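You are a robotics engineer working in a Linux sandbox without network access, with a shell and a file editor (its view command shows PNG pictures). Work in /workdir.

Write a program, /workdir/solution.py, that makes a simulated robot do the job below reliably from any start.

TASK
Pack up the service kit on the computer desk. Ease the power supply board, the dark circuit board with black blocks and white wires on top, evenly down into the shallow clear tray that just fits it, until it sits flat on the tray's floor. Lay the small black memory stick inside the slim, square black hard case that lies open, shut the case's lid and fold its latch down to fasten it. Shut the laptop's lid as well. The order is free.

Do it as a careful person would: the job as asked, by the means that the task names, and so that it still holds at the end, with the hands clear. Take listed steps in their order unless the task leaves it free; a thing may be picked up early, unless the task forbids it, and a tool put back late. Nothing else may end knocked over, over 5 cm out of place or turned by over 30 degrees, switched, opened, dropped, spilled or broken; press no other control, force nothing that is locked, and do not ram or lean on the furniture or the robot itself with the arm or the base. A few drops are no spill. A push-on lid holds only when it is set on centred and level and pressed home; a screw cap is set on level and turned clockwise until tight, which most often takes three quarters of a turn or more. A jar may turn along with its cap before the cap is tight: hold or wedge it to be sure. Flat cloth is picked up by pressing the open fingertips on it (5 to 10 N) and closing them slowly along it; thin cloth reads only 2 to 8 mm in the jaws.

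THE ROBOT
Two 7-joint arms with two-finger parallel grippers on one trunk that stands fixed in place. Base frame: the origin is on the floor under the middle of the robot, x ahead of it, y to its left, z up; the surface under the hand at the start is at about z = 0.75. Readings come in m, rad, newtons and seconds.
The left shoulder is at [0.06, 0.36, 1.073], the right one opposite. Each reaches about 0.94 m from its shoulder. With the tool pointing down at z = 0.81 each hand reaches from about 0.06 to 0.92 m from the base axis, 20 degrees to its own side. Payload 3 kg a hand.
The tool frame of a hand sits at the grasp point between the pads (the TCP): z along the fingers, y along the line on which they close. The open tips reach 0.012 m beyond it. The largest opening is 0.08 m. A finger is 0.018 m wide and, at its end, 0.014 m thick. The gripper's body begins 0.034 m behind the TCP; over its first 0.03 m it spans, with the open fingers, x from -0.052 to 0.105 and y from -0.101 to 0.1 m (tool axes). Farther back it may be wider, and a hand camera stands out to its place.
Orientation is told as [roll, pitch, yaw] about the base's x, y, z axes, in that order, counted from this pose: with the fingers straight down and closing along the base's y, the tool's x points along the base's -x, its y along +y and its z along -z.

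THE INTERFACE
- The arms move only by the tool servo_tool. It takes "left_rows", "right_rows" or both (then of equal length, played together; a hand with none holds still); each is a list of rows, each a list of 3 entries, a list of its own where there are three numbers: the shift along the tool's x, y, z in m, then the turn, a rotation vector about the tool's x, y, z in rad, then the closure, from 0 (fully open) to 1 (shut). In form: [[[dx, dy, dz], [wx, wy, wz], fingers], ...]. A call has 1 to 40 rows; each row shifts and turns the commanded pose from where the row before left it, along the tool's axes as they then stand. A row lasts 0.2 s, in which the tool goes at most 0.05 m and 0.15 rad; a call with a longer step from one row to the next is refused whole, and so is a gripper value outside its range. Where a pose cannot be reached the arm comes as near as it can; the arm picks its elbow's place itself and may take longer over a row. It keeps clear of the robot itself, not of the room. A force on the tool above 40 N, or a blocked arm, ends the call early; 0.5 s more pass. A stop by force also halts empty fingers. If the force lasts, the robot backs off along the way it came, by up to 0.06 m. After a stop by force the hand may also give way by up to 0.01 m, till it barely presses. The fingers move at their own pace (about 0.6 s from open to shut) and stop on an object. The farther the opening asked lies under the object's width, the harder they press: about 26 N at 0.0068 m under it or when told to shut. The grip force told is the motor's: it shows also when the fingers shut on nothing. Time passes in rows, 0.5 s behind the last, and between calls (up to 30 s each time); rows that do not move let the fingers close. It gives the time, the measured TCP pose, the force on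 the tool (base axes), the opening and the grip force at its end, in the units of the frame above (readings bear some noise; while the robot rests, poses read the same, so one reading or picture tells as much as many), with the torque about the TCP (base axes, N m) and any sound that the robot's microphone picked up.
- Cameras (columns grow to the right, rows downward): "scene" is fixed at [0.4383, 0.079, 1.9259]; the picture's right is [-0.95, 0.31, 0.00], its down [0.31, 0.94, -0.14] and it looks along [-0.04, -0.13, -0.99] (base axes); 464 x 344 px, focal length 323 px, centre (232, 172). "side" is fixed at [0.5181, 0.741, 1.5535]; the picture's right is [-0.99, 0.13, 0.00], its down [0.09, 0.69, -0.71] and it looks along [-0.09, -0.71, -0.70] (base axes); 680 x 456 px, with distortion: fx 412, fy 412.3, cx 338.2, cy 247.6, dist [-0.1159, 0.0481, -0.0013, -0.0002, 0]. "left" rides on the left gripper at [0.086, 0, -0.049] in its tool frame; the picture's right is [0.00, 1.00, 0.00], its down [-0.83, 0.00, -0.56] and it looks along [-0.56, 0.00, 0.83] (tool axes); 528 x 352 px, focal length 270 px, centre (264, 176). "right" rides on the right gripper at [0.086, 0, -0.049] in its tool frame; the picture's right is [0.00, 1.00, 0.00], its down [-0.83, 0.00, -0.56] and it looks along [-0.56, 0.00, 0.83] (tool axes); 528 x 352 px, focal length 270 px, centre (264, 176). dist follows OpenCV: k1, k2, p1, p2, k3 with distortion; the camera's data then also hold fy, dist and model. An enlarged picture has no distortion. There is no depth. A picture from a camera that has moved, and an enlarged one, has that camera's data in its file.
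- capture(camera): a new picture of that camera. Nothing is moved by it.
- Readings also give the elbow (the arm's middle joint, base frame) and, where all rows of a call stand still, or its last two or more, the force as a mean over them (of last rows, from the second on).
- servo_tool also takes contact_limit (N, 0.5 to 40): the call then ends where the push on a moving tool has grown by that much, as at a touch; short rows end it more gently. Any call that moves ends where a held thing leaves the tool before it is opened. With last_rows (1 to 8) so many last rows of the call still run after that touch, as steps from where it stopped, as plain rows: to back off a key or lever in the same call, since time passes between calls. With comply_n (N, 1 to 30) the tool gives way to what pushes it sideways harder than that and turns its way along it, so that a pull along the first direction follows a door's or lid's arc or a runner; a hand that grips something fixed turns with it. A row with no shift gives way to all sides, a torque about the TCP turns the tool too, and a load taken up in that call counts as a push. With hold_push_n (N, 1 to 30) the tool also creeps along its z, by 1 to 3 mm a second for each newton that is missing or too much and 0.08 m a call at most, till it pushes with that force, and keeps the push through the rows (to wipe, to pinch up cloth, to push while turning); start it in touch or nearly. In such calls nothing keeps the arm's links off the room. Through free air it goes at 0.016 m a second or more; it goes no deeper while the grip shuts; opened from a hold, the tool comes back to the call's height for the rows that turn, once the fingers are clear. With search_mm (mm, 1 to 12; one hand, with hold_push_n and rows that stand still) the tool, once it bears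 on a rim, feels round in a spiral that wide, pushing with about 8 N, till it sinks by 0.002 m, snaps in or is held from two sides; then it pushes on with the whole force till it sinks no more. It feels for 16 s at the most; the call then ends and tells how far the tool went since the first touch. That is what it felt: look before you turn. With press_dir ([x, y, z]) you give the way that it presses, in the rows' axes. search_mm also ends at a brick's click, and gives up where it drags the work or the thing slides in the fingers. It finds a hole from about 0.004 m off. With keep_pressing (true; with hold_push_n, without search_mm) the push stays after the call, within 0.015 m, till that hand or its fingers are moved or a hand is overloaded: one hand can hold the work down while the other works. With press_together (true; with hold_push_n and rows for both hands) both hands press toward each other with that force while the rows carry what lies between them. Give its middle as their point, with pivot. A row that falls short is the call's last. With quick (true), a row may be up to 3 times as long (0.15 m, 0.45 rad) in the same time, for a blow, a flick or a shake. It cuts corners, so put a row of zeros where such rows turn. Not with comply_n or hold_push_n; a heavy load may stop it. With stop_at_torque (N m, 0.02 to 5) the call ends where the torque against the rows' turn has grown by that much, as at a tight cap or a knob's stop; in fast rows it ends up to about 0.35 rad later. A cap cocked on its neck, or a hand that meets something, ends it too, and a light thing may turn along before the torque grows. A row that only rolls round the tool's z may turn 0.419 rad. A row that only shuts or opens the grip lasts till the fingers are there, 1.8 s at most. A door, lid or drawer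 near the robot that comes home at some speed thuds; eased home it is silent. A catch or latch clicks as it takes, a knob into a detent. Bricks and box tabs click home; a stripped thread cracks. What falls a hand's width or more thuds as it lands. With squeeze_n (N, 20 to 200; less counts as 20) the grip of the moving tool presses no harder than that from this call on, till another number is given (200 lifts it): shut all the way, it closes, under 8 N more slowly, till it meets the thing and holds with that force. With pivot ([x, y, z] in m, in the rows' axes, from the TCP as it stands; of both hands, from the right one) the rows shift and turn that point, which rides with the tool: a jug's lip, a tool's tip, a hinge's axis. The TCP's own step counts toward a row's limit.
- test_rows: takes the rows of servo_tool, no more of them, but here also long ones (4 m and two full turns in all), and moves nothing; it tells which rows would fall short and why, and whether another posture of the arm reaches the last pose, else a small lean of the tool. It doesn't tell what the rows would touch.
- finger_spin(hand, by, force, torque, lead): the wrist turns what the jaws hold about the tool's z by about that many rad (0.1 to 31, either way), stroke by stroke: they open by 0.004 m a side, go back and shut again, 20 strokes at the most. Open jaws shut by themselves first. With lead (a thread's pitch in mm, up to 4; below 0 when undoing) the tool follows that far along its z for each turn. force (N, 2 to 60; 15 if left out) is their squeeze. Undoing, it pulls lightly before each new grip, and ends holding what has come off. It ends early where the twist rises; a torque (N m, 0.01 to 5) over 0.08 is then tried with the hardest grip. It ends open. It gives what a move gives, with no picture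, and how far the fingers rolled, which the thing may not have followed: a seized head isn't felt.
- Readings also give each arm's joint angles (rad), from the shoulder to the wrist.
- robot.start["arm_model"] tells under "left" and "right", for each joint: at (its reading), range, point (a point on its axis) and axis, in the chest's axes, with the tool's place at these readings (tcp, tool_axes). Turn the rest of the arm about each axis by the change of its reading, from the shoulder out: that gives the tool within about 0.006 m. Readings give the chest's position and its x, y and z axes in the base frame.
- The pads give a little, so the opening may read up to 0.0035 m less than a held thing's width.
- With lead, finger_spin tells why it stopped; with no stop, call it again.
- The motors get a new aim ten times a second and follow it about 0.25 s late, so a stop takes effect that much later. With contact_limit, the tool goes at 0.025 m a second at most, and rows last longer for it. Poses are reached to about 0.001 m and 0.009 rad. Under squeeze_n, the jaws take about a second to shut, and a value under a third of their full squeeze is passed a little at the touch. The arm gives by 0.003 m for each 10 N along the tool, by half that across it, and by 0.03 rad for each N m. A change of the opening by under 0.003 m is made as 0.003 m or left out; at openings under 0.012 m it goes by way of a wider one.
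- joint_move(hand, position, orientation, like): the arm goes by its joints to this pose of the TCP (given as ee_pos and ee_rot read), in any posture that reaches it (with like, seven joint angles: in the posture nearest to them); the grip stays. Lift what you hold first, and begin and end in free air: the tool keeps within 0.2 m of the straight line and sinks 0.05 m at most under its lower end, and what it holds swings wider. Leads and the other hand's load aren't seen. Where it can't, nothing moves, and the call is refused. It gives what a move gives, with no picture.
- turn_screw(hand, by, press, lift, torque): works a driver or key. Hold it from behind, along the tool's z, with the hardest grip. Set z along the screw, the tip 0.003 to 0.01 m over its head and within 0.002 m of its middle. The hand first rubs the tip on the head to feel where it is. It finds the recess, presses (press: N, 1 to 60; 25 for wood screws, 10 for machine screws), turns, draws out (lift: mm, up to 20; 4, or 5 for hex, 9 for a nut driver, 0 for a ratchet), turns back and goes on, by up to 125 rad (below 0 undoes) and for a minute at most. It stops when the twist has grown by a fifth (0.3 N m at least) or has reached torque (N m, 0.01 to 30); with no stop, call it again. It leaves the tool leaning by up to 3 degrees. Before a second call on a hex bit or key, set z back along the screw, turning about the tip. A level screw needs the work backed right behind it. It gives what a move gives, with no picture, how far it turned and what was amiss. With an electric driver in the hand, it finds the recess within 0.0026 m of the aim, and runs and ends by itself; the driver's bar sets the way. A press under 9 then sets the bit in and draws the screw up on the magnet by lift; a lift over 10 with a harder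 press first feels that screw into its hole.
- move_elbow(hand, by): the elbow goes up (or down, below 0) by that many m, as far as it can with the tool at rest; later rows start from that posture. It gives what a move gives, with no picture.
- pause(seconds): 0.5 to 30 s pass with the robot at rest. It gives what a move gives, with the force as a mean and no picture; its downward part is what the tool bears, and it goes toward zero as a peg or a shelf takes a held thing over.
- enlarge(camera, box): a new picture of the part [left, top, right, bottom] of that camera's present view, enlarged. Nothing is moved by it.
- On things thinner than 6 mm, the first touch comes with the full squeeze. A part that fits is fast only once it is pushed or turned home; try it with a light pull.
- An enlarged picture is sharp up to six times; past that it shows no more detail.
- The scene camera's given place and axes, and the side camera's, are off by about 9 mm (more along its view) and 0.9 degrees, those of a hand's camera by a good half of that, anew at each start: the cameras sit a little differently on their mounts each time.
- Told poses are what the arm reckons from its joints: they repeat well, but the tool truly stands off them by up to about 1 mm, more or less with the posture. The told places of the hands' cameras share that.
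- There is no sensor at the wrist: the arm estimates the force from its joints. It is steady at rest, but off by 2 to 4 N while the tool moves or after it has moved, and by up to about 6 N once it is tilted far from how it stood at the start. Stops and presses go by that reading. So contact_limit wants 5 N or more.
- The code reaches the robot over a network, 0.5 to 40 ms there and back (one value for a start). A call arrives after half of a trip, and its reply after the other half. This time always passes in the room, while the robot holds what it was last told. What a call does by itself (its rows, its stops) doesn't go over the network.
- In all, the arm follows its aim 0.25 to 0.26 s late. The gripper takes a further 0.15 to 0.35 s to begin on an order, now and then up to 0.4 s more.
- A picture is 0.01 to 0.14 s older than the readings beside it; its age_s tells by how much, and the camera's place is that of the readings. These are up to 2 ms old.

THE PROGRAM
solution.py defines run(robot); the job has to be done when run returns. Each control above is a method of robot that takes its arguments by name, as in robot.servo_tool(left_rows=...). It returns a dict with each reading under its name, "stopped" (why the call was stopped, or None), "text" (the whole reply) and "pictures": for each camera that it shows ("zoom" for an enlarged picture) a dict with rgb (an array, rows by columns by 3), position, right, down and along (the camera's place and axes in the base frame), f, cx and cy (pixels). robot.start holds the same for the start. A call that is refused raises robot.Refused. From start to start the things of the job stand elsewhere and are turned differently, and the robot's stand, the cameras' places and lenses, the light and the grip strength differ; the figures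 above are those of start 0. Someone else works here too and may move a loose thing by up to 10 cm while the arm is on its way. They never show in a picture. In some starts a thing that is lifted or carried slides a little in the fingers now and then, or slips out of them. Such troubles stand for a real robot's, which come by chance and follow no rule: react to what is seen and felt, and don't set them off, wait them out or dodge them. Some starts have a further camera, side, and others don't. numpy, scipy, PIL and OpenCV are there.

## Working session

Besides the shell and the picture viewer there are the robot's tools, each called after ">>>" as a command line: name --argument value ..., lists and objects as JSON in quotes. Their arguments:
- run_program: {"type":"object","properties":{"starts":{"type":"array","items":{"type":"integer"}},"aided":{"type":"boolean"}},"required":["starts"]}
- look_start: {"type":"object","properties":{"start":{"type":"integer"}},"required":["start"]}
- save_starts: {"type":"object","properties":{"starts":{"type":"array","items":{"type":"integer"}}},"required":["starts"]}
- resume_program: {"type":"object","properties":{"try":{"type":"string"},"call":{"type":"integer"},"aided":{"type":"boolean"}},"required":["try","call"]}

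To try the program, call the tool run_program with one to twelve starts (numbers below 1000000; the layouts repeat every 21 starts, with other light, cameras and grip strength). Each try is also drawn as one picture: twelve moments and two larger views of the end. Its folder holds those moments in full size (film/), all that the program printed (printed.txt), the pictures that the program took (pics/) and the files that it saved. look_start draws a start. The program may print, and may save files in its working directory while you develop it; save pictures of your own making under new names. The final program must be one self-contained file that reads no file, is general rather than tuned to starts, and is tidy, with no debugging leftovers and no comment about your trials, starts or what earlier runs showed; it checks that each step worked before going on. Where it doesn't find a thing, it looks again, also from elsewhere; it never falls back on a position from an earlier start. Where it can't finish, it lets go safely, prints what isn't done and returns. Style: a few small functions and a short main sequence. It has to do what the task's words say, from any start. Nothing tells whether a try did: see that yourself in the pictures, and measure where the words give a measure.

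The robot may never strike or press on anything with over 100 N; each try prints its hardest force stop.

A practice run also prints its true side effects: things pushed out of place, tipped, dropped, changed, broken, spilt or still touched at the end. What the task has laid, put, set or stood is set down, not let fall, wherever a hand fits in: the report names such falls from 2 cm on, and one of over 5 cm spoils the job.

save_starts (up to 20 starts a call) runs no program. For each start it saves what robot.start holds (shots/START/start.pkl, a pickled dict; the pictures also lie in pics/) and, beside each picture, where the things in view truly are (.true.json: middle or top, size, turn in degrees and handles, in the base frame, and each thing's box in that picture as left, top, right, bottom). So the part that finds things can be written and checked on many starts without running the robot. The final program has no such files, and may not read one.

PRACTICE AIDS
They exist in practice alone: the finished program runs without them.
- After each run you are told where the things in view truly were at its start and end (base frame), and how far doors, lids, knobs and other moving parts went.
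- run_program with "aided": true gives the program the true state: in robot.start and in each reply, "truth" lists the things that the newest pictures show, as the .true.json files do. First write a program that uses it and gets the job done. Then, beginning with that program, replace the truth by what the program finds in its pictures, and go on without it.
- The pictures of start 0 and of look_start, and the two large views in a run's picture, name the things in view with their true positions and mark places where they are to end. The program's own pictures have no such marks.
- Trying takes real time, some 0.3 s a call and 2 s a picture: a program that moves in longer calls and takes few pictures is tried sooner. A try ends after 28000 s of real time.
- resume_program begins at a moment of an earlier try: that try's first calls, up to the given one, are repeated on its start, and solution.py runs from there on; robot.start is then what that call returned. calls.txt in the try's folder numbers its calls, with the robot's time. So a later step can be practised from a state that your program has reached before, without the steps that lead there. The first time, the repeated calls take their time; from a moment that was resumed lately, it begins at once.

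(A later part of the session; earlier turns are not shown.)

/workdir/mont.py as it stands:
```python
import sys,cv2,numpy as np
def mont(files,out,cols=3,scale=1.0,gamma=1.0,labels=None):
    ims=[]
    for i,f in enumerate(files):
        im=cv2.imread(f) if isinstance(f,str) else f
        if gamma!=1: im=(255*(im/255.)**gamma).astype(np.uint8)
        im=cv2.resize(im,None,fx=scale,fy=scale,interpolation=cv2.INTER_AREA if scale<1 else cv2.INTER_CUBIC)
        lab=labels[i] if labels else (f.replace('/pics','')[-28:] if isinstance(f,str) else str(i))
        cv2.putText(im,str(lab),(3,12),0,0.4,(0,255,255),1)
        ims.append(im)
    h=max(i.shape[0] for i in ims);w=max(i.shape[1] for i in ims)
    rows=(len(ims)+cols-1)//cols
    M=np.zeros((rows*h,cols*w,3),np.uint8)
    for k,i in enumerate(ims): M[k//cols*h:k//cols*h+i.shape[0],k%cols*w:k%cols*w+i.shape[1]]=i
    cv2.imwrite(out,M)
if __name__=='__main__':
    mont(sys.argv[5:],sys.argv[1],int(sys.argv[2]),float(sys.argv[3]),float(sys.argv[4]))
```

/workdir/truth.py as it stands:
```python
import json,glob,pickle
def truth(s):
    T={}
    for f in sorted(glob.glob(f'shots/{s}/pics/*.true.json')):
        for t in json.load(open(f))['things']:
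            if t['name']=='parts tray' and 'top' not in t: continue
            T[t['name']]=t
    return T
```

View /workdir/start0/pics/000_side.png

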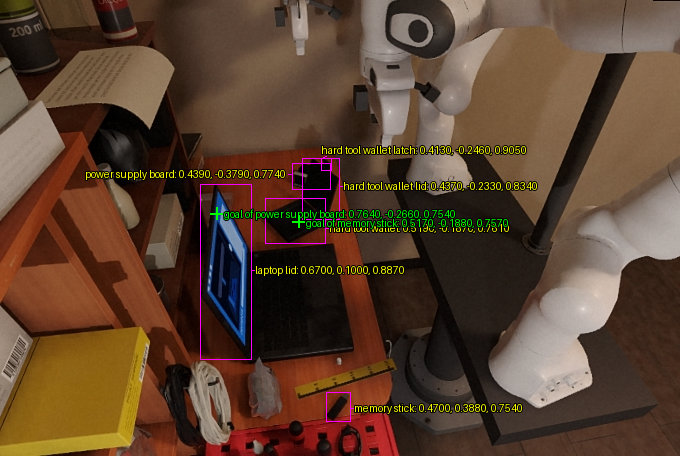

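```bash
cd /workdir && cat plan.py tab.py; ls v shots/0 shots/0/pics; python3 tab.py
```

```text
from truth import *
import cv2,numpy as np
from mont import mont
ims=[];oth={}
for s in range(21):
    T=truth(s)
    S=300
    im=np.full((230,370,3),255,np.uint8)
    def P(x,y): return (int((0.55-y)*S),int((1.0-x)*S))
    def rect(c,sz,yaw,col):
        a=np.radians(yaw);u=np.array([np.cos(a),np.sin(a)]);v=np.array([-u[1],u[0]])
        pts=[np.array(c[:2])+i*u*sz[0]/2+j*v*sz[1]/2 for i,j in((1,1),(1,-1),(-1,-1),(-1,1))]
        cv2.polylines(im,[np.array([P(*p) for p in pts])],True,col,1,cv2.LINE_AA)
    pv=T['laptop lid']['pivot']
    rect([pv[0]-.105,pv[1]],[.252,.335],0,(200,0,0))
    for n,col in(('power supply board',(0,120,0)),('memory stick',(0,0,0)),('hard tool wallet',(0,0,0))):
        rect(T[n]['centre'],T[n]['size'],T[n]['yaw'],col)
    rect(T['hard tool wallet lid']['centre'],[.13,.05],T['hard tool wallet']['yaw'],(0,0,255))
    rect(T['parts tray']['top'],[.15,.11],T['parts tray']['yaw'],(200,150,0))
    cv2.line(im,P(0,pv[1]-.70),P(1,pv[1]-.70),(100,100,100),2)
    ims.append(im)
    r=lambda c:np.round(np.array(c[:2])-pv[:2],3).tolist()
    print(s,pv[:2],'B',r(T['power supply board']['centre']),T['power supply board']['yaw'],'T',r(T['parts tray']['top']),T['parts tray']['yaw'],'C',r(T['hard tool wallet']['centre']),T['hard tool wallet']['yaw'],'S',r(T['memory stick']['centre']),T['memory stick']['yaw'])
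    for n,t in T.items():
        if 'centre' in t and 'size' in t and n not in oth: oth[n]=(r(t['centre']),t['size'],t.get('yaw'),t.get('foot_top_z'))
mont(ims,'v/a.png',4)
for n in oth: print(n,oth[n])
import json,pickle,os,glob
for s in range(21):
    T={}
    for f in glob.glob(f'shots/{s}/pics/*.true.json'):
        for t in json.load(open(f))['things']: T[t['name']]=t
    d=pickle.load(open(f'shots/{s}/start.pkl','rb'))
    print('==',s,'side' in d['pictures'], d['left_ee_pos'],d['left_ee_rot'],d['right_ee_pos'],d['right_ee_rot'],d['chest position'], d['pictures']['scene']['position'],d['pictures']['scene']['rgb'].shape,d['pictures']['left']['rgb'].shape,d['pictures']['left']['f'],d['pictures']['right']['f'])
    for n,t in T.items():
        t=dict(t); t.pop('box',None); t.pop('name'); t.pop('moves',None); t.pop('tilt',None)
        print('  ',n[-10:],*t.values())
shots/0:
pics
start.pkl

shots/0/pics:
000_left.json
000_left.png
000_left.true.json
000_right.json
000_right.png
000_right.true.json
000_scene.json
000_scene.png
000_scene.true.json
000_side.json
000_side.png
000_side.true.json

v:
a.png
b.png
c.png
== 0 True [0.3343, 0.0304, 1.1608] [0.0, 0.0, 0.0] [0.4645, -0.3268, 1.2152] [0.0, 0.0, 0.0] [-0.0001, -0.0001, 1.0731] [0.4383 0.079  1.9259] (344, 464, 3) (352, 528, 3) 269.8 269.8
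   pply board [0.439, -0.379, 0.774] [0.13, 0.09, 0.048] 148.0 [0.75, 0.798]
   parts tray [0.764, -0.266, 0.754] [0.144, 0.104] 86.0
   mory stick [0.47, 0.388, 0.754] [0.018, 0.062, 0.009] 137.0 [0.75, 0.759]
   ool wallet [0.519, -0.187, 0.761] [0.13, 0.136, 0.022] 119.0 [0.75, 0.772]
   wallet lid [0.437, -0.233, 0.834] [[0.398, -0.208, 0.896]] [0.49, -0.87, 0.0] [0.459, -0.22, 0.773] 110.0 [0.0, 110.0]
   llet latch [0.413, -0.246, 0.905] [[0.41, -0.247, 0.913]] [0.49, -0.87, 0.0] [0.417, -0.244, 0.898] 80.0 [0.0, 80.0]
   laptop lid [0.67, 0.1, 0.887] [[0.691, 0.1, 0.995]] [0.0, 1.0, 0.0] [0.649, 0.1, 0.775] 101.0 [0.0, 125.0]
== 1 True [0.3345, 0.0369, 1.1811] [0.002, 0.001, 0.002] [0.5014, -0.3403, 1.2043] [0.0, 0.0, 0.0] [0.0001, 0.0, 1.073] [0.5358 0.0604 1.9016] (344, 464, 3) (352, 528, 3) 269.8 269.8
   pply board [0.42, -0.428, 0.774] [0.13, 0.09, 0.048] -161.0 [0.75, 0.798]
   parts tray [0.674, -0.29, 0.754] [0.144, 0.104] -102.0
   mory stick [0.471, 0.342, 0.754] [0.018, 0.062, 0.009] -75.0 [0.75, 0.759]
   ool wallet [0.363, -0.181, 0.761] [0.13, 0.136, 0.022] 155.0 [0.75, 0.772]
   wallet lid [0.323, -0.266, 0.834] [[0.277, -0.269, 0.896]] [0.9, -0.43, 0.0] [0.334, -0.243, 0.773] 110.0 [0.0, 110.0]
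   llet latch [0.311, -0.291, 0.905] [[0.31, -0.293, 0.913]] [0.9, -0.43, 0.0] [0.313, -0.287, 0.898] 80.0 [0.0, 80.0]
   laptop lid [0.62, 0.15, 0.887] [[0.641, 0.15, 0.995]] [0.0, 1.0, 0.0] [0.599, 0.15, 0.775] 101.0 [0.0, 125.0]
   t of notes [0.705, 0.181, 1.334] [[0.782, 0.076, 1.341], [0.782, 0.286, 1.341], [0.641, 0.286, 1.3], [0.641, 0.076, 1.3]] 1.342 [[0.641, 0.286, 1.3], [0.641, 0.076, 1.3], [0.782, 0.076, 1.341], [0.782, 0.286, 1.341]] 0.92
== 2 True [0.4713, 0.1169, 1.1952] [0.0, 0.0, 0.0] [0.4483, -0.3377, 1.1756] [0.002, 0.002, 0.0] [-0.0, 0.0, 1.0727] [ 0.777  -0.2632  1.9825] (344, 464, 3) (352, 528, 3) 269.8 269.8
   pply board [0.512, -0.443, 0.774] [0.13, 0.09, 0.048] 125.0 [0.75, 0.798]
   parts tray [0.688, -0.528, 0.754] [0.144, 0.104] -112.0
   mory stick [0.431, 0.376, 0.754] [0.018, 0.062, 0.009] -12.0 [0.75, 0.759]
   ool wallet [0.535, -0.226, 0.761] [0.13, 0.136, 0.022] 9.0 [0.75, 0.772]
   wallet lid [0.521, -0.133, 0.834] [[0.558, -0.105, 0.896]] [-0.99, -0.15, 0.0] [0.525, -0.159, 0.773] 110.0 [0.0, 110.0]
   llet latch [0.517, -0.106, 0.905] [[0.517, -0.103, 0.913]] [-0.99, -0.15, 0.0] [0.518, -0.111, 0.898] 80.0 [0.0, 80.0]
   laptop lid [0.67, 0.1, 0.887] [[0.691, 0.1, 0.995]] [0.0, 1.0, 0.0] [0.649, 0.1, 0.775] 101.0 [0.0, 125.0]
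   t of notes [0.755, 0.131, 1.334] [[0.832, 0.026, 1.341], [0.832, 0.236, 1.341], [0.691, 0.236, 1.3], [0.691, 0.026, 1.3]] 1.342 [[0.691, 0.236, 1.3], [0.691, 0.026, 1.3], [0.832, 0.026, 1.341], [0.832, 0.236, 1.341]] 0.92
   oil bottle [0.79, 0.2, 1.176] [0.04, 0.04, 0.11] -90.0 [1.121, 1.231]
   able pouch [0.848, 0.043, 1.178] [0.111, 0.135, 0.115] -90.0 [1.121, 1.236]
   washer tin [0.79, 0.24, 0.976] [0.062, 0.062, 0.06] -90.0 [0.946, 1.006]
   acquer can [0.775, -0.018, 1.449] [0.052, 0.052, 0.217] -140.0 [1.341, 1.558]
   cream box [0.83, 0.06, 0.981] [0.16, 0.12, 0.07] -90.0 [0.946, 1.016]
   k box file [0.865, -0.065, 1.216] [0.06, 0.22, 0.19] -90.0 [1.121, 1.311]
   laptop [0.544, 0.1, 0.761] [0.335, 0.252, 0.022] -90.0 [0.75, 0.771]
== 3 True [0.4991, 0.1743, 1.1549] [0.002, -0.001, -0.002] [0.5456, -0.4025, 1.1577] [-0.001, 0.0, -0.002] [0.0001, 0.0001, 1.0731] [0.5666 0.09   1.9093] (344, 464, 3) (352, 528, 3) 269.8 269.8
   pply board [0.653, -0.424, 0.774] [0.13, 0.09, 0.048] 9.0 [0.75, 0.798]
   parts tray [0.78, -0.203, 0.754] [0.144, 0.104] 40.0
   mory stick [0.566, 0.436, 0.754] [0.018, 0.062, 0.009] -73.0 [0.75, 0.759]
   ool wallet [0.555, -0.171, 0.761] [0.13, 0.136, 0.022] -95.0 [0.75, 0.772]
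   wallet lid [0.648, -0.179, 0.834] [[0.667, -0.22, 0.896]] [0.08, 1.0, 0.0] [0.623, -0.177, 0.773] 110.0 [0.0, 110.0]
   llet latch [0.676, -0.181, 0.905] [[0.678, -0.181, 0.913]] [0.08, 1.0, 0.0] [0.671, -0.181, 0.898] 80.0 [0.0, 80.0]
   laptop lid [0.77, 0.15, 0.887] [[0.791, 0.15, 0.995]] [0.0, 1.0, 0.0] [0.749, 0.15, 0.775] 101.0 [0.0, 125.0]
   t of notes [0.855, 0.181, 1.334] [[0.932, 0.076, 1.341], [0.932, 0.286, 1.341], [0.791, 0.286, 1.3], [0.791, 0.076, 1.3]] 1.342 [[0.791, 0.286, 1.3], [0.791, 0.076, 1.3], [0.932, 0.076, 1.341], [0.932, 0.286, 1.341]] 0.92
   oil bottle [0.89, 0.25, 1.176] [0.04, 0.04, 0.11] -90.0 [1.121, 1.231]
   laptop [0.644, 0.15, 0.761] [0.335, 0.252, 0.022] -90.0 [0.75, 0.771]
    white cap [0.555, 0.338, 0.757] [0.01, 0.01, 0.014] -90.0 [0.75, 0.764]
   washer tin [0.89, 0.29, 0.976] [0.062, 0.062, 0.06] -90.0 [0.946, 1.006]
   able pouch [0.948, 0.093, 1.178] [0.111, 0.135, 0.115] -90.0 [1.121, 1.236]
== 4 True [0.4815, 0.0598, 1.2277] [0.0, -0.002, 0.0] [0.5685, -0.3403, 1.2034] [0.0, -0.001, -0.002] [-0.0, -0.0, 1.0729] [ 0.7607 -0.032   1.9812] (344, 464, 3) (352, 528, 3) 269.8 269.8
   pply board [0.479, -0.334, 0.774] [0.13, 0.09, 0.048] 53.0 [0.75, 0.798]
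   parts tray [0.697, -0.389, 0.754] [0.144, 0.104] -110.0
   mory stick [0.436, 0.422, 0.754] [0.018, 0.062, 0.009] -85.0 [0.75, 0.759]
   ool wallet [0.437, -0.151, 0.761] [0.13, 0.136, 0.022] 177.0 [0.75, 0.772]
   wallet lid [0.433, -0.245, 0.834] [[0.392, -0.265, 0.896]] [1.0, -0.05, 0.0] [0.434, -0.219, 0.773] 110.0 [0.0, 110.0]
   llet latch [0.431, -0.272, 0.905] [[0.431, -0.275, 0.913]] [1.0, -0.05, 0.0] [0.432, -0.268, 0.898] 80.0 [0.0, 80.0]
   laptop lid [0.67, 0.15, 0.887] [[0.691, 0.15, 0.995]] [0.0, 1.0, 0.0] [0.649, 0.15, 0.775] 101.0 [0.0, 125.0]
   t of notes [0.755, 0.181, 1.334] [[0.832, 0.076, 1.341], [0.832, 0.286, 1.341], [0.691, 0.286, 1.3], [0.691, 0.076, 1.3]] 1.342 [[0.691, 0.286, 1.3], [0.691, 0.076, 1.3], [0.832, 0.076, 1.341], [0.832, 0.286, 1.341]] 0.92
   able pouch [0.848, 0.093, 1.178] [0.111, 0.135, 0.115] -90.0 [1.121, 1.236]
   oil bottle [0.79, 0.25, 1.176] [0.04, 0.04, 0.11] -90.0 [1.121, 1.231]
   acquer can [0.775, 0.032, 1.449] [0.052, 0.052, 0.217] -140.0 [1.341, 1.558]
   k box file [0.865, -0.015, 1.216] [0.06, 0.22, 0.19] -90.0 [1.121, 1.311]
   lue bottle [0.77, 0.322, 1.156] [0.018, 0.018, 0.07] -90.0 [1.121, 1.191]
   cream box [0.83, 0.11, 0.981] [0.16, 0.12, 0.07] -90.0 [0.946, 1.016]
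   ll speaker [0.86, -0.014, 1.021] [0.06, 0.2, 0.15] -90.0 [0.946, 1.096]
   emover can [0.871, 0.141, 1.431] [0.062, 0.062, 0.18] -130.0 [1.341, 1.521]
== 5 True [0.5788, -0.0153, 1.1318] [0.0, 0.0, 0.0] [0.5044, -0.4347, 1.1272] [0.0, 0.0, 0.0] [0.0, 0.0001, 1.0728] [0.7598 0.0543 2.1747] (344, 464, 3) (352, 528, 3) 269.8 269.8
   pply board [0.622, -0.578, 0.774] [0.13, 0.09, 0.048] 173.0 [0.75, 0.798]
   parts tray [0.83, -0.284, 0.754] [0.144, 0.104] 145.0
   mory stick [0.519, 0.103, 0.754] [0.018, 0.062, 0.009] 157.0 [0.75, 0.759]
   ool wallet [0.597, -0.364, 0.761] [0.13, 0.136, 0.022] 129.0 [0.75, 0.772]
   wallet lid [0.523, -0.422, 0.834] [[0.481, -0.405, 0.896]] [0.62, -0.78, 0.0] [0.543, -0.406, 0.773] 110.0 [0.0, 110.0]
   llet latch [0.502, -0.439, 0.905] [[0.5, -0.441, 0.913]] [0.62, -0.78, 0.0] [0.505, -0.437, 0.898] 80.0 [0.0, 80.0]
   laptop lid [0.82, 0.05, 0.887] [[0.841, 0.05, 0.995]] [0.0, 1.0, 0.0] [0.799, 0.05, 0.775] 101.0 [0.0, 125.0]
   laptop [0.694, 0.05, 0.761] [0.335, 0.252, 0.022] -90.0 [0.75, 0.771]
   t of notes [0.905, 0.081, 1.334] [[0.982, -0.024, 1.341], [0.982, 0.186, 1.341], [0.841, 0.186, 1.3], [0.841, -0.024, 1.3]] 1.342 [[0.841, 0.186, 1.3], [0.841, -0.024, 1.3], [0.982, -0.024, 1.341], [0.982, 0.186, 1.341]] 0.92
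   cream box [0.98, 0.01, 0.981] [0.16, 0.12, 0.07] -90.0 [0.946, 1.016]
   washer tin [0.94, 0.19, 0.976] [0.062, 0.062, 0.06] -90.0 [0.946, 1.006]
== 6 True [0.5392, 0.1441, 1.1503] [0.0, 0.004, 0.002] [0.5494, -0.3012, 1.1274] [0.0, 0.0, 0.0] [0.0, -0.0001, 1.073] [0.5573 0.1347 1.8827] (344, 464, 3) (352, 528, 3) 269.8 269.8
   pply board [0.412, -0.405, 0.774] [0.13, 0.09, 0.048] 36.0 [0.75, 0.798]
   parts tray [0.66, -0.337, 0.754] [0.144, 0.104] -120.0
   mory stick [0.521, 0.342, 0.754] [0.018, 0.062, 0.009] -75.0 [0.75, 0.759]
   ool wallet [0.521, -0.14, 0.761] [0.13, 0.136, 0.022] -151.0 [0.75, 0.772]
   wallet lid [0.566, -0.222, 0.834] [[0.542, -0.261, 0.896]] [0.87, 0.48, 0.0] [0.554, -0.2, 0.773] 110.0 [0.0, 110.0]
   llet latch [0.58, -0.246, 0.905] [[0.581, -0.249, 0.913]] [0.87, 0.48, 0.0] [0.578, -0.242, 0.898] 80.0 [0.0, 80.0]
   laptop lid [0.67, 0.15, 0.887] [[0.691, 0.15, 0.995]] [0.0, 1.0, 0.0] [0.649, 0.15, 0.775] 101.0 [0.0, 125.0]
   oil bottle [0.79, 0.25, 1.176] [0.04, 0.04, 0.11] -90.0 [1.121, 1.231]
   t of notes [0.755, 0.181, 1.334] [[0.832, 0.076, 1.341], [0.832, 0.286, 1.341], [0.691, 0.286, 1.3], [0.691, 0.076, 1.3]] 1.342 [[0.691, 0.286, 1.3], [0.691, 0.076, 1.3], [0.832, 0.076, 1.341], [0.832, 0.286, 1.341]] 0.92
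   lue bottle [0.77, 0.322, 1.156] [0.018, 0.018, 0.07] -90.0 [1.121, 1.191]
   able pouch [0.848, 0.093, 1.178] [0.111, 0.135, 0.115] -90.0 [1.121, 1.236]
   washer tin [0.79, 0.29, 0.976] [0.062, 0.062, 0.06] -90.0 [0.946, 1.006]
   cream box [0.83, 0.11, 0.981] [0.16, 0.12, 0.07] -90.0 [0.946, 1.016]
   k box file [0.865, -0.015, 1.216] [0.06, 0.22, 0.19] -90.0 [1.121, 1.311]
   ll speaker [0.86, -0.014, 1.021] [0.06, 0.2, 0.15] -90.0 [0.946, 1.096]
   parts tray [0.66, -0.337, 0.762] [0.15, 0.11, 0.024] -120.0 [0.75, 0.774]
== 7 True [0.5814, 0.095, 1.2299] [0.0, 0.0, 0.0] [0.474, -0.4352, 1.1536] [0.002, 0.0, -0.002] [-0.0, -0.0001, 1.0729] [0.7142 0.0589 2.0126] (344, 464, 3) (352, 528, 3) 269.8 269.8
   pply board [0.459, -0.478, 0.774] [0.13, 0.09, 0.048] -110.0 [0.75, 0.798]
   parts tray [0.733, -0.466, 0.754] [0.144, 0.104] -123.0
   mory stick [0.47, 0.38, 0.754] [0.018, 0.062, 0.009] 149.0 [0.75, 0.759]
   ool wallet [0.73, -0.24, 0.761] [0.13, 0.136, 0.022] -107.0 [0.75, 0.772]
   wallet lid [0.82, -0.267, 0.834] [[0.83, -0.312, 0.896]] [0.29, 0.96, 0.0] [0.795, -0.26, 0.773] 110.0 [0.0, 110.0]
   llet latch [0.846, -0.275, 0.905] [[0.849, -0.276, 0.913]] [0.29, 0.96, 0.0] [0.842, -0.274, 0.898] 80.0 [0.0, 80.0]
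   laptop lid [0.72, 0.1, 0.887] [[0.741, 0.1, 0.995]] [0.0, 1.0, 0.0] [0.699, 0.1, 0.775] 101.0 [0.0, 125.0]
   t of notes [0.805, 0.131, 1.334] [[0.882, 0.026, 1.341], [0.882, 0.236, 1.341], [0.741, 0.236, 1.3], [0.741, 0.026, 1.3]] 1.342 [[0.741, 0.236, 1.3], [0.741, 0.026, 1.3], [0.882, 0.026, 1.341], [0.882, 0.236, 1.341]] 0.92
   oil bottle [0.84, 0.2, 1.176] [0.04, 0.04, 0.11] -90.0 [1.121, 1.231]
   lue bottle [0.82, 0.272, 1.156] [0.018, 0.018, 0.07] -90.0 [1.121, 1.191]
   able pouch [0.898, 0.043, 1.178] [0.111, 0.135, 0.115] -90.0 [1.121, 1.236]
   acquer can [0.825, -0.018, 1.449] [0.052, 0.052, 0.217] -140.0 [1.341, 1.558]
   k box file [0.915, -0.065, 1.216] [0.06, 0.22, 0.19] -90.0 [1.121, 1.311]
   washer tin [0.84, 0.24, 0.976] [0.062, 0.062, 0.06] -90.0 [0.946, 1.006]
   cream box [0.88, 0.06, 0.981] [0.16, 0.12, 0.07] -90.0 [0.946, 1.016]
   emover can [0.921, 0.091, 1.431] [0.062, 0.062, 0.18] -130.0 [1.341, 1.521]
== 8 True [0.4817, 0.1847, 1.1551] [0.0, 0.001, 0.0] [0.4524, -0.3076, 1.1758] [0.0, 0.0, -0.001] [-0.0002, -0.0, 1.073] [0.6369 0.1176 2.2584] (344, 464, 3) (352, 528, 3) 269.8 269.8
   pply board [0.402, -0.19, 0.774] [0.13, 0.09, 0.048] -49.0 [0.75, 0.798]
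   parts tray [0.476, -0.411, 0.754] [0.144, 0.104] 124.0
   mory stick [0.38, 0.414, 0.754] [0.018, 0.062, 0.009] -58.0 [0.75, 0.759]
   ool wallet [0.64, -0.194, 0.761] [0.13, 0.136, 0.022] -4.0 [0.75, 0.772]
   wallet lid [0.646, -0.101, 0.834] [[0.688, -0.081, 0.896]] [-1.0, 0.07, 0.0] [0.644, -0.126, 0.773] 110.0 [0.0, 110.0]
   llet latch [0.648, -0.073, 0.905] [[0.648, -0.07, 0.913]] [-1.0, 0.07, 0.0] [0.648, -0.078, 0.898] 80.0 [0.0, 80.0]
   laptop lid [0.62, 0.15, 0.887] [[0.641, 0.15, 0.995]] [0.0, 1.0, 0.0] [0.599, 0.15, 0.775] 101.0 [0.0, 125.0]
   oil bottle [0.74, 0.25, 1.176] [0.04, 0.04, 0.11] -90.0 [1.121, 1.231]
   lue bottle [0.72, 0.322, 1.156] [0.018, 0.018, 0.07] -90.0 [1.121, 1.191]
   t of notes [0.705, 0.181, 1.334] [[0.782, 0.076, 1.341], [0.782, 0.286, 1.341], [0.641, 0.286, 1.3], [0.641, 0.076, 1.3]] 1.342 [[0.641, 0.286, 1.3], [0.641, 0.076, 1.3], [0.782, 0.076, 1.341], [0.782, 0.286, 1.341]] 0.92
   able pouch [0.798, 0.093, 1.178] [0.111, 0.135, 0.115] -90.0 [1.121, 1.236]
   washer tin [0.74, 0.29, 0.976] [0.062, 0.062, 0.06] -90.0 [0.946, 1.006]
< truncated lines 183-221 >
...71, -0.4904, 1.1522] [0.0, 0.0, 0.0] [-0.0, -0.0001, 1.0731] [ 0.7094 -0.2313  1.9012] (344, 464, 3) (352, 528, 3) 269.8 269.8
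   pply board [0.444, -0.507, 0.774] [0.13, 0.09, 0.048] -25.0 [0.75, 0.798]
   parts tray [0.658, -0.431, 0.754] [0.144, 0.104] -67.0
   mory stick [0.44, 0.368, 0.754] [0.018, 0.062, 0.009] 112.0 [0.75, 0.759]
   ool wallet [0.452, -0.329, 0.761] [0.13, 0.136, 0.022] -136.0 [0.75, 0.772]
   wallet lid [0.516, -0.396, 0.834] [[0.502, -0.44, 0.896]] [0.73, 0.69, 0.0] [0.498, -0.378, 0.773] 110.0 [0.0, 110.0]
   llet latch [0.535, -0.416, 0.905] [[0.537, -0.418, 0.913]] [0.73, 0.69, 0.0] [0.532, -0.413, 0.898] 80.0 [0.0, 80.0]
   laptop lid [0.67, 0.1, 0.887] [[0.691, 0.1, 0.995]] [0.0, 1.0, 0.0] [0.649, 0.1, 0.775] 101.0 [0.0, 125.0]
== 12 True [0.5678, 0.1168, 1.2069] [0.0, 0.0, 0.0] [0.469, -0.3182, 1.15] [0.0, 0.0, -0.002] [-0.0002, 0.0001, 1.0728] [ 0.6352 -0.2173  1.8499] (344, 464, 3) (352, 528, 3) 269.8 269.8
   pply board [0.502, -0.361, 0.774] [0.13, 0.09, 0.048] -117.0 [0.75, 0.798]
   parts tray [0.704, -0.251, 0.754] [0.144, 0.104] -102.0
   mory stick [0.409, 0.223, 0.754] [0.018, 0.062, 0.009] 3.0 [0.75, 0.759]
   ool wallet [0.471, -0.162, 0.761] [0.13, 0.136, 0.022] 99.0 [0.75, 0.772]
   wallet lid [0.379, -0.176, 0.834] [[0.35, -0.141, 0.896]] [0.16, -0.99, 0.0] [0.404, -0.172, 0.773] 110.0 [0.0, 110.0]
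   llet latch [0.351, -0.181, 0.905] [[0.349, -0.181, 0.913]] [0.16, -0.99, 0.0] [0.356, -0.18, 0.898] 80.0 [0.0, 80.0]
   laptop lid [0.72, 0.15, 0.887] [[0.741, 0.15, 0.995]] [0.0, 1.0, 0.0] [0.699, 0.15, 0.775] 101.0 [0.0, 125.0]
   t of notes [0.805, 0.181, 1.334] [[0.882, 0.076, 1.341], [0.882, 0.286, 1.341], [0.741, 0.286, 1.3], [0.741, 0.076, 1.3]] 1.342 [[0.741, 0.286, 1.3], [0.741, 0.076, 1.3], [0.882, 0.076, 1.341], [0.882, 0.286, 1.341]] 0.92
   oil bottle [0.84, 0.25, 1.176] [0.04, 0.04, 0.11] -90.0 [1.121, 1.231]
   able pouch [0.898, 0.093, 1.178] [0.111, 0.135, 0.115] -90.0 [1.121, 1.236]
   lue bottle [0.82, 0.322, 1.156] [0.018, 0.018, 0.07] -90.0 [1.121, 1.191]
   acquer can [0.825, 0.032, 1.449] [0.052, 0.052, 0.217] -140.0 [1.341, 1.558]
   k box file [0.915, -0.015, 1.216] [0.06, 0.22, 0.19] -90.0 [1.121, 1.311]
   cream box [0.88, 0.11, 0.981] [0.16, 0.12, 0.07] -90.0 [0.946, 1.016]
   washer tin [0.84, 0.29, 0.976] [0.062, 0.062, 0.06] -90.0 [0.946, 1.006]
   ll speaker [0.91, -0.014, 1.021] [0.06, 0.2, 0.15] -90.0 [0.946, 1.096]
== 13 True [0.6279, 0.1435, 1.1989] [0.0, 0.0, 0.0] [0.5698, -0.3798, 1.2086] [0.0, 0.0, 0.0] [0.0001, 0.0001, 1.0732] [ 0.2866 -0.1233  1.8834] (344, 464, 3) (352, 528, 3) 269.8 269.8
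   pply board [0.446, -0.427, 0.774] [0.13, 0.09, 0.048] -102.0 [0.75, 0.798]
   parts tray [0.695, -0.3, 0.754] [0.144, 0.104] -8.0
   mory stick [0.382, 0.303, 0.754] [0.018, 0.062, 0.009] 171.0 [0.75, 0.759]
   ool wallet [0.459, -0.237, 0.761] [0.13, 0.136, 0.022] -14.0 [0.75, 0.772]
   wallet lid [0.481, -0.146, 0.834] [[0.525, -0.134, 0.896]] [-0.97, 0.24, 0.0] [0.475, -0.171, 0.773] 110.0 [0.0, 110.0]
   llet latch [0.487, -0.119, 0.905] [[0.488, -0.117, 0.913]] [-0.97, 0.24, 0.0] [0.486, -0.124, 0.898] 80.0 [0.0, 80.0]
   laptop lid [0.67, 0.15, 0.887] [[0.691, 0.15, 0.995]] [0.0, 1.0, 0.0] [0.649, 0.15, 0.775] 101.0 [0.0, 125.0]
   t of notes [0.755, 0.181, 1.334] [[0.832, 0.076, 1.341], [0.832, 0.286, 1.341], [0.691, 0.286, 1.3], [0.691, 0.076, 1.3]] 1.342 [[0.691, 0.286, 1.3], [0.691, 0.076, 1.3], [0.832, 0.076, 1.341], [0.832, 0.286, 1.341]] 0.92
   oil bottle [0.79, 0.25, 1.176] [0.04, 0.04, 0.11] -90.0 [1.121, 1.231]
   able pouch [0.848, 0.093, 1.178] [0.111, 0.135, 0.115] -90.0 [1.121, 1.236]
   lue bottle [0.77, 0.322, 1.156] [0.018, 0.018, 0.07] -90.0 [1.121, 1.191]
   k box file [0.865, -0.015, 1.216] [0.06, 0.22, 0.19] -90.0 [1.121, 1.311]
   cream box [0.83, 0.11, 0.981] [0.16, 0.12, 0.07] -90.0 [0.946, 1.016]
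   washer tin [0.79, 0.29, 0.976] [0.062, 0.062, 0.06] -90.0 [0.946, 1.006]
   acquer can [0.775, 0.032, 1.449] [0.052, 0.052, 0.217] -140.0 [1.341, 1.558]
   emover can [0.871, 0.141, 1.431] [0.062, 0.062, 0.18] -130.0 [1.341, 1.521]
== 14 True [0.6002, 0.1428, 1.1407] [0.0, 0.0, 0.0] [0.559, -0.3997, 1.1703] [0.0, 0.0, 0.0] [0.0001, 0.0001, 1.073] [ 0.8359 -0.2488  2.1923] (344, 464, 3) (352, 528, 3) 269.8 269.8
   pply board [0.546, -0.479, 0.774] [0.13, 0.09, 0.048] -100.0 [0.75, 0.798]
   parts tray [0.681, -0.19, 0.754] [0.144, 0.104] 16.0
   mory stick [0.571, 0.342, 0.754] [0.018, 0.062, 0.009] -75.0 [0.75, 0.759]
   ool wallet [0.485, -0.195, 0.761] [0.13, 0.136, 0.022] -129.0 [0.75, 0.772]
   wallet lid [0.558, -0.254, 0.834] [[0.551, -0.299, 0.896]] [0.63, 0.78, 0.0] [0.538, -0.237, 0.773] 110.0 [0.0, 110.0]
   llet latch [0.58, -0.271, 0.905] [[0.582, -0.273, 0.913]] [0.63, 0.78, 0.0] [0.576, -0.268, 0.898] 80.0 [0.0, 80.0]
   laptop lid [0.72, 0.15, 0.887] [[0.741, 0.15, 0.995]] [0.0, 1.0, 0.0] [0.699, 0.15, 0.775] 101.0 [0.0, 125.0]
   oil bottle [0.84, 0.25, 1.176] [0.04, 0.04, 0.11] -90.0 [1.121, 1.231]
   lue bottle [0.82, 0.322, 1.156] [0.018, 0.018, 0.07] -90.0 [1.121, 1.191]
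   t of notes [0.805, 0.181, 1.334] [[0.882, 0.076, 1.341], [0.882, 0.286, 1.341], [0.741, 0.286, 1.3], [0.741, 0.076, 1.3]] 1.342 [[0.741, 0.286, 1.3], [0.741, 0.076, 1.3], [0.882, 0.076, 1.341], [0.882, 0.286, 1.341]] 0.92
   able pouch [0.898, 0.093, 1.178] [0.111, 0.135, 0.115] -90.0 [1.121, 1.236]
   cream box [0.88, 0.11, 0.981] [0.16, 0.12, 0.07] -90.0 [0.946, 1.016]
   washer tin [0.84, 0.29, 0.976] [0.062, 0.062, 0.06] -90.0 [0.946, 1.006]
   k box file [0.915, -0.015, 1.216] [0.06, 0.22, 0.19] -90.0 [1.121, 1.311]
   ll speaker [0.91, -0.014, 1.021] [0.06, 0.2, 0.15] -90.0 [0.946, 1.096]
   laptop [0.594, 0.15, 0.761] [0.335, 0.252, 0.022] -90.0 [0.75, 0.771]
== 15 True [0.3352, 0.028, 1.1379] [-0.002, 0.0, 0.0] [0.4326, -0.3008, 1.1341] [-0.002, 0.0, 0.0] [-0.0, -0.0001, 1.073] [ 0.7046 -0.0763  1.9772] (344, 464, 3) (352, 528, 3) 269.8 269.8
   pply board [0.445, -0.411, 0.774] [0.13, 0.09, 0.048] 16.0 [0.75, 0.798]
   parts tray [0.684, -0.485, 0.754] [0.144, 0.104] -63.0
   mory stick [0.496, 0.374, 0.754] [0.018, 0.062, 0.009] 131.0 [0.75, 0.759]
   ool wallet [0.424, -0.246, 0.761] [0.13, 0.136, 0.022] 7.0 [0.75, 0.772]
   wallet lid [0.413, -0.153, 0.834] [[0.45, -0.126, 0.896]] [-0.99, -0.12, 0.0] [0.416, -0.179, 0.773] 110.0 [0.0, 110.0]
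   llet latch [0.41, -0.126, 0.905] [[0.41, -0.123, 0.913]] [-0.99, -0.12, 0.0] [0.41, -0.13, 0.898] 80.0 [0.0, 80.0]
   laptop lid [0.67, 0.1, 0.887] [[0.691, 0.1, 0.995]] [0.0, 1.0, 0.0] [0.649, 0.1, 0.775] 101.0 [0.0, 125.0]
   laptop [0.544, 0.1, 0.761] [0.335, 0.252, 0.022] -90.0 [0.75, 0.771]
== 16 True [0.5952, 0.0751, 1.2184] [0.0, 0.0, 0.0] [0.4368, -0.3702, 1.1883] [0.0, 0.002, 0.0] [-0.0001, -0.0, 1.0729] [ 0.6556 -0.4281  1.9217] (344, 464, 3) (352, 528, 3) 269.8 269.8
   pply board [0.728, -0.221, 0.774] [0.13, 0.09, 0.048] 112.0 [0.75, 0.798]
   parts tray [0.699, -0.447, 0.754] [0.144, 0.104] 63.0
   mory stick [0.422, 0.271, 0.754] [0.018, 0.062, 0.009] -36.0 [0.75, 0.759]
   ool wallet [0.48, -0.222, 0.761] [0.13, 0.136, 0.022] 130.0 [0.75, 0.772]
   wallet lid [0.408, -0.282, 0.834] [[0.365, -0.266, 0.896]] [0.65, -0.76, 0.0] [0.428, -0.266, 0.773] 110.0 [0.0, 110.0]
   llet latch [0.387, -0.3, 0.905] [[0.385, -0.302, 0.913]] [0.65, -0.76, 0.0] [0.391, -0.297, 0.898] 80.0 [0.0, 80.0]
   laptop lid [0.72, 0.15, 0.887] [[0.741, 0.15, 0.995]] [0.0, 1.0, 0.0] [0.699, 0.15, 0.775] 101.0 [0.0, 125.0]
   t of notes [0.805, 0.181, 1.334] [[0.882, 0.076, 1.341], [0.882, 0.286, 1.341], [0.741, 0.286, 1.3], [0.741, 0.076, 1.3]] 1.342 [[0.741, 0.286, 1.3], [0.741, 0.076, 1.3], [0.882, 0.076, 1.341], [0.882, 0.286, 1.341]] 0.92
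   able pouch [0.898, 0.093, 1.178] [0.111, 0.135, 0.115] -90.0 [1.121, 1.236]
   oil bottle [0.84, 0.25, 1.176] [0.04, 0.04, 0.11] -90.0 [1.121, 1.231]
   acquer can [0.825, 0.032, 1.449] [0.052, 0.052, 0.217] -140.0 [1.341, 1.558]
   k box file [0.915, -0.015, 1.216] [0.06, 0.22, 0.19] -90.0 [1.121, 1.311]
   lue bottle [0.82, 0.322, 1.156] [0.018, 0.018, 0.07] -90.0 [1.121, 1.191]
   cream box [0.88, 0.11, 0.981] [0.16, 0.12, 0.07] -90.0 [0.946, 1.016]
   ll speaker [0.91, -0.014, 1.021] [0.06, 0.2, 0.15] -90.0 [0.946, 1.096]
   emover can [0.921, 0.141, 1.431] [0.062, 0.062, 0.18] -130.0 [1.341, 1.521]
== 17 True [0.6681, 0.1912, 1.1403] [0.0, 0.0, 0.0] [0.5214, -0.385, 1.1617] [0.0, 0.0, -0.002] [0.0001, -0.0001, 1.073] [ 0.498  -0.0409  2.0236] (344, 464, 3) (352, 528, 3) 269.8 269.8
   pply board [0.551, -0.348, 0.774] [0.13, 0.09, 0.048] -136.0 [0.75, 0.798]
   parts tray [0.803, -0.471, 0.754] [0.144, 0.104] -118.0
   mory stick [0.564, 0.44, 0.754] [0.018, 0.062, 0.009] 116.0 [0.75, 0.759]
   ool wallet [0.742, -0.25, 0.761] [0.13, 0.136, 0.022] 9.0 [0.75, 0.772]
   wallet lid [0.727, -0.158, 0.834] [[0.763, -0.129, 0.896]] [-0.99, -0.16, 0.0] [0.731, -0.183, 0.773] 110.0 [0.0, 110.0]
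   llet latch [0.723, -0.13, 0.905] [[0.722, -0.128, 0.913]] [-0.99, -0.16, 0.0] [0.723, -0.135, 0.898] 80.0 [0.0, 80.0]
   laptop lid [0.77, 0.15, 0.887] [[0.791, 0.15, 0.995]] [0.0, 1.0, 0.0] [0.749, 0.15, 0.775] 101.0 [0.0, 125.0]
   oil bottle [0.89, 0.25, 1.176] [0.04, 0.04, 0.11] -90.0 [1.121, 1.231]
   lue bottle [0.87, 0.322, 1.156] [0.018, 0.018, 0.07] -90.0 [1.121, 1.191]
   t of notes [0.855, 0.181, 1.334] [[0.932, 0.076, 1.341], [0.932, 0.286, 1.341], [0.791, 0.286, 1.3], [0.791, 0.076, 1.3]] 1.342 [[0.791, 0.286, 1.3], [0.791, 0.076, 1.3], [0.932, 0.076, 1.341], [0.932, 0.286, 1.341]] 0.92
   able pouch [0.948, 0.093, 1.178] [0.111, 0.135, 0.115] -90.0 [1.121, 1.236]
   washer tin [0.89, 0.29, 0.976] [0.062, 0.062, 0.06] -90.0 [0.946, 1.006]
   cream box [0.93, 0.11, 0.981] [0.16, 0.12, 0.07] -90.0 [0.946, 1.016]
   k box file [0.965, -0.015, 1.216] [0.06, 0.22, 0.19] -90.0 [1.121, 1.311]
   ll speaker [0.96, -0.014, 1.021] [0.06, 0.2, 0.15] -90.0 [0.946, 1.096]
   laptop [0.644, 0.15, 0.761] [0.335, 0.252, 0.022] -90.0 [0.75, 0.771]
== 18 True [0.6633, 0.1904, 1.2181] [0.0, 0.0, 0.0] [0.5949, -0.3422, 1.1597] [0.0, 0.0, 0.0] [0.0001, -0.0, 1.073] [0.6841 0.1365 2.0073] (344, 464, 3) (352, 528, 3) 269.8 269.8
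   pply board [0.514, -0.439, 0.774] [0.13, 0.09, 0.048] -81.0 [0.75, 0.798]
   parts tray [0.742, -0.438, 0.754] [0.144, 0.104] -162.0
   mory stick [0.524, 0.425, 0.754] [0.018, 0.062, 0.009] -66.0 [0.75, 0.759]
   ool wallet [0.602, -0.118, 0.761] [0.13, 0.136, 0.022] -180.0 [0.75, 0.772]
   wallet lid [0.602, -0.212, 0.834] [[0.562, -0.234, 0.896]] [1.0, 0.0, 0.0] [0.602, -0.186, 0.773] 110.0 [0.0, 110.0]
   llet latch [0.602, -0.239, 0.905] [[0.602, -0.242, 0.913]] [1.0, 0.0, 0.0] [0.602, -0.235, 0.898] 80.0 [0.0, 80.0]
   laptop lid [0.72, 0.15, 0.887] [[0.741, 0.15, 0.995]] [0.0, 1.0, 0.0] [0.699, 0.15, 0.775] 101.0 [0.0, 125.0]
   t of notes [0.805, 0.181, 1.334] [[0.882, 0.076, 1.341], [0.882, 0.286, 1.341], [0.741, 0.286, 1.3], [0.741, 0.076, 1.3]] 1.342 [[0.741, 0.286, 1.3], [0.741, 0.076, 1.3], [0.882, 0.076, 1.341], [0.882, 0.286, 1.341]] 0.92
   oil bottle [0.84, 0.25, 1.176] [0.04, 0.04, 0.11] -90.0 [1.121, 1.231]
   lue bottle [0.82, 0.322, 1.156] [0.018, 0.018, 0.07] -90.0 [1.121, 1.191]
   able pouch [0.899, 0.093, 1.178] [0.111, 0.135, 0.115] -90.0 [1.121, 1.236]
   washer tin [0.84, 0.29, 0.976] [0.062, 0.062, 0.06] -90.0 [0.946, 1.006]
   acquer can [0.825, 0.032, 1.449] [0.052, 0.052, 0.217] -140.0 [1.341, 1.558]
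   k box file [0.915, -0.015, 1.216] [0.06, 0.22, 0.19] -90.0 [1.121, 1.311]
   cream box [0.88, 0.11, 0.981] [0.16, 0.12, 0.07] -90.0 [0.946, 1.016]
   emover can [0.921, 0.141, 1.431] [0.062, 0.062, 0.18] -130.0 [1.341, 1.521]
== 19 True [0.5919, 0.1229, 1.2343] [0.0, 0.0, 0.0] [0.6221, -0.3098, 1.1827] [0.0, 0.0, -0.002] [-0.0001, 0.0, 1.0729] [0.5955 0.1031 1.9322] (344, 464, 3) (352, 528, 3) 269.8 269.8
   pply board [0.691, -0.384, 0.774] [0.13, 0.09, 0.048] -180.0 [0.75, 0.798]
   parts tray [0.731, -0.201, 0.754] [0.144, 0.104] 51.0
   mory stick [0.489, 0.365, 0.754] [0.018, 0.062, 0.009] 128.0 [0.75, 0.759]
   ool wallet [0.486, -0.156, 0.761] [0.13, 0.136, 0.022] 5.0 [0.75, 0.772]
   wallet lid [0.478, -0.063, 0.834] [[0.517, -0.037, 0.896]] [-1.0, -0.08, 0.0] [0.481, -0.088, 0.773] 110.0 [0.0, 110.0]
   llet latch [0.476, -0.035, 0.905] [[0.476, -0.033, 0.913]] [-1.0, -0.08, 0.0] [0.477, -0.04, 0.898] 80.0 [0.0, 80.0]
   laptop lid [0.72, 0.1, 0.887] [[0.741, 0.1, 0.995]] [0.0, 1.0, 0.0] [0.699, 0.1, 0.775] 101.0 [0.0, 125.0]
   t of notes [0.805, 0.131, 1.334] [[0.882, 0.026, 1.341], [0.882, 0.236, 1.341], [0.741, 0.236, 1.3], [0.741, 0.026, 1.3]] 1.342 [[0.741, 0.236, 1.3], [0.741, 0.026, 1.3], [0.882, 0.026, 1.341], [0.882, 0.236, 1.341]] 0.92
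   oil bottle [0.84, 0.2, 1.176] [0.04, 0.04, 0.11] -90.0 [1.121, 1.231]
   lue bottle [0.82, 0.272, 1.156] [0.018, 0.018, 0.07] -90.0 [1.121, 1.191]
   able pouch [0.898, 0.043, 1.178] [0.111, 0.135, 0.115] -90.0 [1.121, 1.236]
   acquer can [0.825, -0.018, 1.449] [0.052, 0.052, 0.217] -140.0 [1.341, 1.558]
   k box file [0.915, -0.065, 1.216] [0.06, 0.22, 0.19] -90.0 [1.121, 1.311]
   washer tin [0.84, 0.24, 0.976] [0.062, 0.062, 0.06] -90.0 [0.946, 1.006]
   emover can [0.921, 0.091, 1.431] [0.062, 0.062, 0.18] -130.0 [1.341, 1.521]
   cream box [0.88, 0.06, 0.981] [0.16, 0.12, 0.07] -90.0 [0.946, 1.016]
== 20 True [0.5634, 0.1234, 1.1336] [0.0, 0.0, -0.002] [0.5139, -0.2818, 1.1583] [0.0, 0.0, -0.002] [0.0002, -0.0002, 1.0729] [ 0.0657 -0.0761  1.814 ] (344, 464, 3) (352, 528, 3) 269.8 269.8
   pply board [0.444, -0.441, 0.774] [0.13, 0.09, 0.048] 47.0 [0.75, 0.798]
   parts tray [0.623, -0.196, 0.754] [0.144, 0.104] 114.0
   mory stick [0.471, 0.341, 0.754] [0.018, 0.062, 0.009] -75.0 [0.75, 0.759]
   ool wallet [0.393, -0.119, 0.761] [0.13, 0.136, 0.022] -82.0 [0.75, 0.772]
   wallet lid [0.486, -0.106, 0.834] [[0.513, -0.143, 0.896]] [-0.14, 0.99, 0.0] [0.46, -0.11, 0.773] 110.0 [0.0, 110.0]
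   llet latch [0.513, -0.103, 0.905] [[0.516, -0.102, 0.913]] [-0.14, 0.99, 0.0] [0.509, -0.103, 0.898] 80.0 [0.0, 80.0]
   laptop lid [0.62, 0.15, 0.887] [[0.641, 0.15, 0.995]] [0.0, 1.0, 0.0] [0.599, 0.15, 0.775] 101.0 [0.0, 125.0]
   oil bottle [0.74, 0.25, 1.176] [0.04, 0.04, 0.11] -90.0 [1.121, 1.231]
   able pouch [0.799, 0.093, 1.178] [0.111, 0.135, 0.115] -90.0 [1.121, 1.236]
   t of notes [0.705, 0.181, 1.334] [[0.782, 0.076, 1.341], [0.782, 0.286, 1.341], [0.641, 0.286, 1.3], [0.641, 0.076, 1.3]] 1.342 [[0.641, 0.286, 1.3], [0.641, 0.076, 1.3], [0.782, 0.076, 1.341], [0.782, 0.286, 1.341]] 0.92
   lue bottle [0.72, 0.322, 1.156] [0.018, 0.018, 0.07] -90.0 [1.121, 1.191]
   cream box [0.78, 0.11, 0.981] [0.16, 0.12, 0.07] -90.0 [0.946, 1.016]
   washer tin [0.74, 0.29, 0.976] [0.062, 0.062, 0.06] -90.0 [0.946, 1.006]
   k box file [0.815, -0.015, 1.216] [0.06, 0.22, 0.19] -90.0 [1.121, 1.311]
   ll speaker [0.81, -0.014, 1.021] [0.06, 0.2, 0.15] -90.0 [0.946, 1.096]
   acquer can [0.725, 0.032, 1.449] [0.052, 0.052, 0.217] -140.0 [1.341, 1.558]
```

```bash
cd /workdir && python3 plan.py | head -21 | cut -c1-140
```

```text
0 [0.649, 0.1] B [-0.21, -0.479] 148.0 T [0.115, -0.366] 86.0 C [-0.13, -0.287] 119.0 S [-0.179, 0.288] 137.0
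1 [0.599, 0.15] B [-0.179, -0.578] -161.0 T [0.075, -0.44] -102.0 C [-0.236, -0.331] 155.0 S [-0.128, 0.192] -75.0
2 [0.649, 0.1] B [-0.137, -0.543] 125.0 T [0.039, -0.628] -112.0 C [-0.114, -0.326] 9.0 S [-0.218, 0.276] -12.0
3 [0.749, 0.15] B [-0.096, -0.574] 9.0 T [0.031, -0.353] 40.0 C [-0.194, -0.321] -95.0 S [-0.183, 0.286] -73.0
4 [0.649, 0.15] B [-0.17, -0.484] 53.0 T [0.048, -0.539] -110.0 C [-0.212, -0.301] 177.0 S [-0.213, 0.272] -85.0
5 [0.799, 0.05] B [-0.177, -0.628] 173.0 T [0.031, -0.334] 145.0 C [-0.202, -0.414] 129.0 S [-0.28, 0.053] 157.0
6 [0.649, 0.15] B [-0.237, -0.555] 36.0 T [0.011, -0.487] -120.0 C [-0.128, -0.29] -151.0 S [-0.128, 0.192] -75.0
7 [0.699, 0.1] B [-0.24, -0.578] -110.0 T [0.034, -0.566] -123.0 C [0.031, -0.34] -107.0 S [-0.229, 0.28] 149.0
8 [0.599, 0.15] B [-0.197, -0.34] -49.0 T [-0.123, -0.561] 124.0 C [0.041, -0.344] -4.0 S [-0.219, 0.264] -58.0
9 [0.699, 0.15] B [-0.183, -0.64] -124.0 T [0.073, -0.367] 156.0 C [-0.18, -0.328] -102.0 S [-0.274, 0.103] 3.0
10 [0.649, 0.15] B [-0.238, -0.522] -140.0 T [0.032, -0.576] 154.0 C [-0.037, -0.317] 21.0 S [-0.278, 0.053] -15.0
11 [0.649, 0.1] B [-0.205, -0.607] -25.0 T [0.009, -0.531] -67.0 C [-0.197, -0.429] -136.0 S [-0.209, 0.268] 112.0
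12 [0.699, 0.15] B [-0.197, -0.511] -117.0 T [0.005, -0.401] -102.0 C [-0.228, -0.312] 99.0 S [-0.29, 0.073] 3.0
13 [0.649, 0.15] B [-0.203, -0.577] -102.0 T [0.046, -0.45] -8.0 C [-0.19, -0.387] -14.0 S [-0.267, 0.153] 171.0
14 [0.699, 0.15] B [-0.153, -0.629] -100.0 T [-0.018, -0.34] 16.0 C [-0.214, -0.345] -129.0 S [-0.128, 0.192] -75.0
15 [0.649, 0.1] B [-0.204, -0.511] 16.0 T [0.035, -0.585] -63.0 C [-0.225, -0.346] 7.0 S [-0.153, 0.274] 131.0
16 [0.699, 0.15] B [0.029, -0.371] 112.0 T [0.0, -0.597] 63.0 C [-0.219, -0.372] 130.0 S [-0.277, 0.121] -36.0
17 [0.749, 0.15] B [-0.198, -0.498] -136.0 T [0.054, -0.621] -118.0 C [-0.007, -0.4] 9.0 S [-0.185, 0.29] 116.0
18 [0.699, 0.15] B [-0.185, -0.589] -81.0 T [0.043, -0.588] -162.0 C [-0.097, -0.268] -180.0 S [-0.175, 0.275] -66.0
19 [0.699, 0.1] B [-0.008, -0.484] -180.0 T [0.032, -0.301] 51.0 C [-0.213, -0.256] 5.0 S [-0.21, 0.265] 128.0
20 [0.599, 0.15] B [-0.155, -0.591] 47.0 T [0.024, -0.346] 114.0 C [-0.206, -0.269] -82.0 S [-0.128, 0.191] -75.0
```

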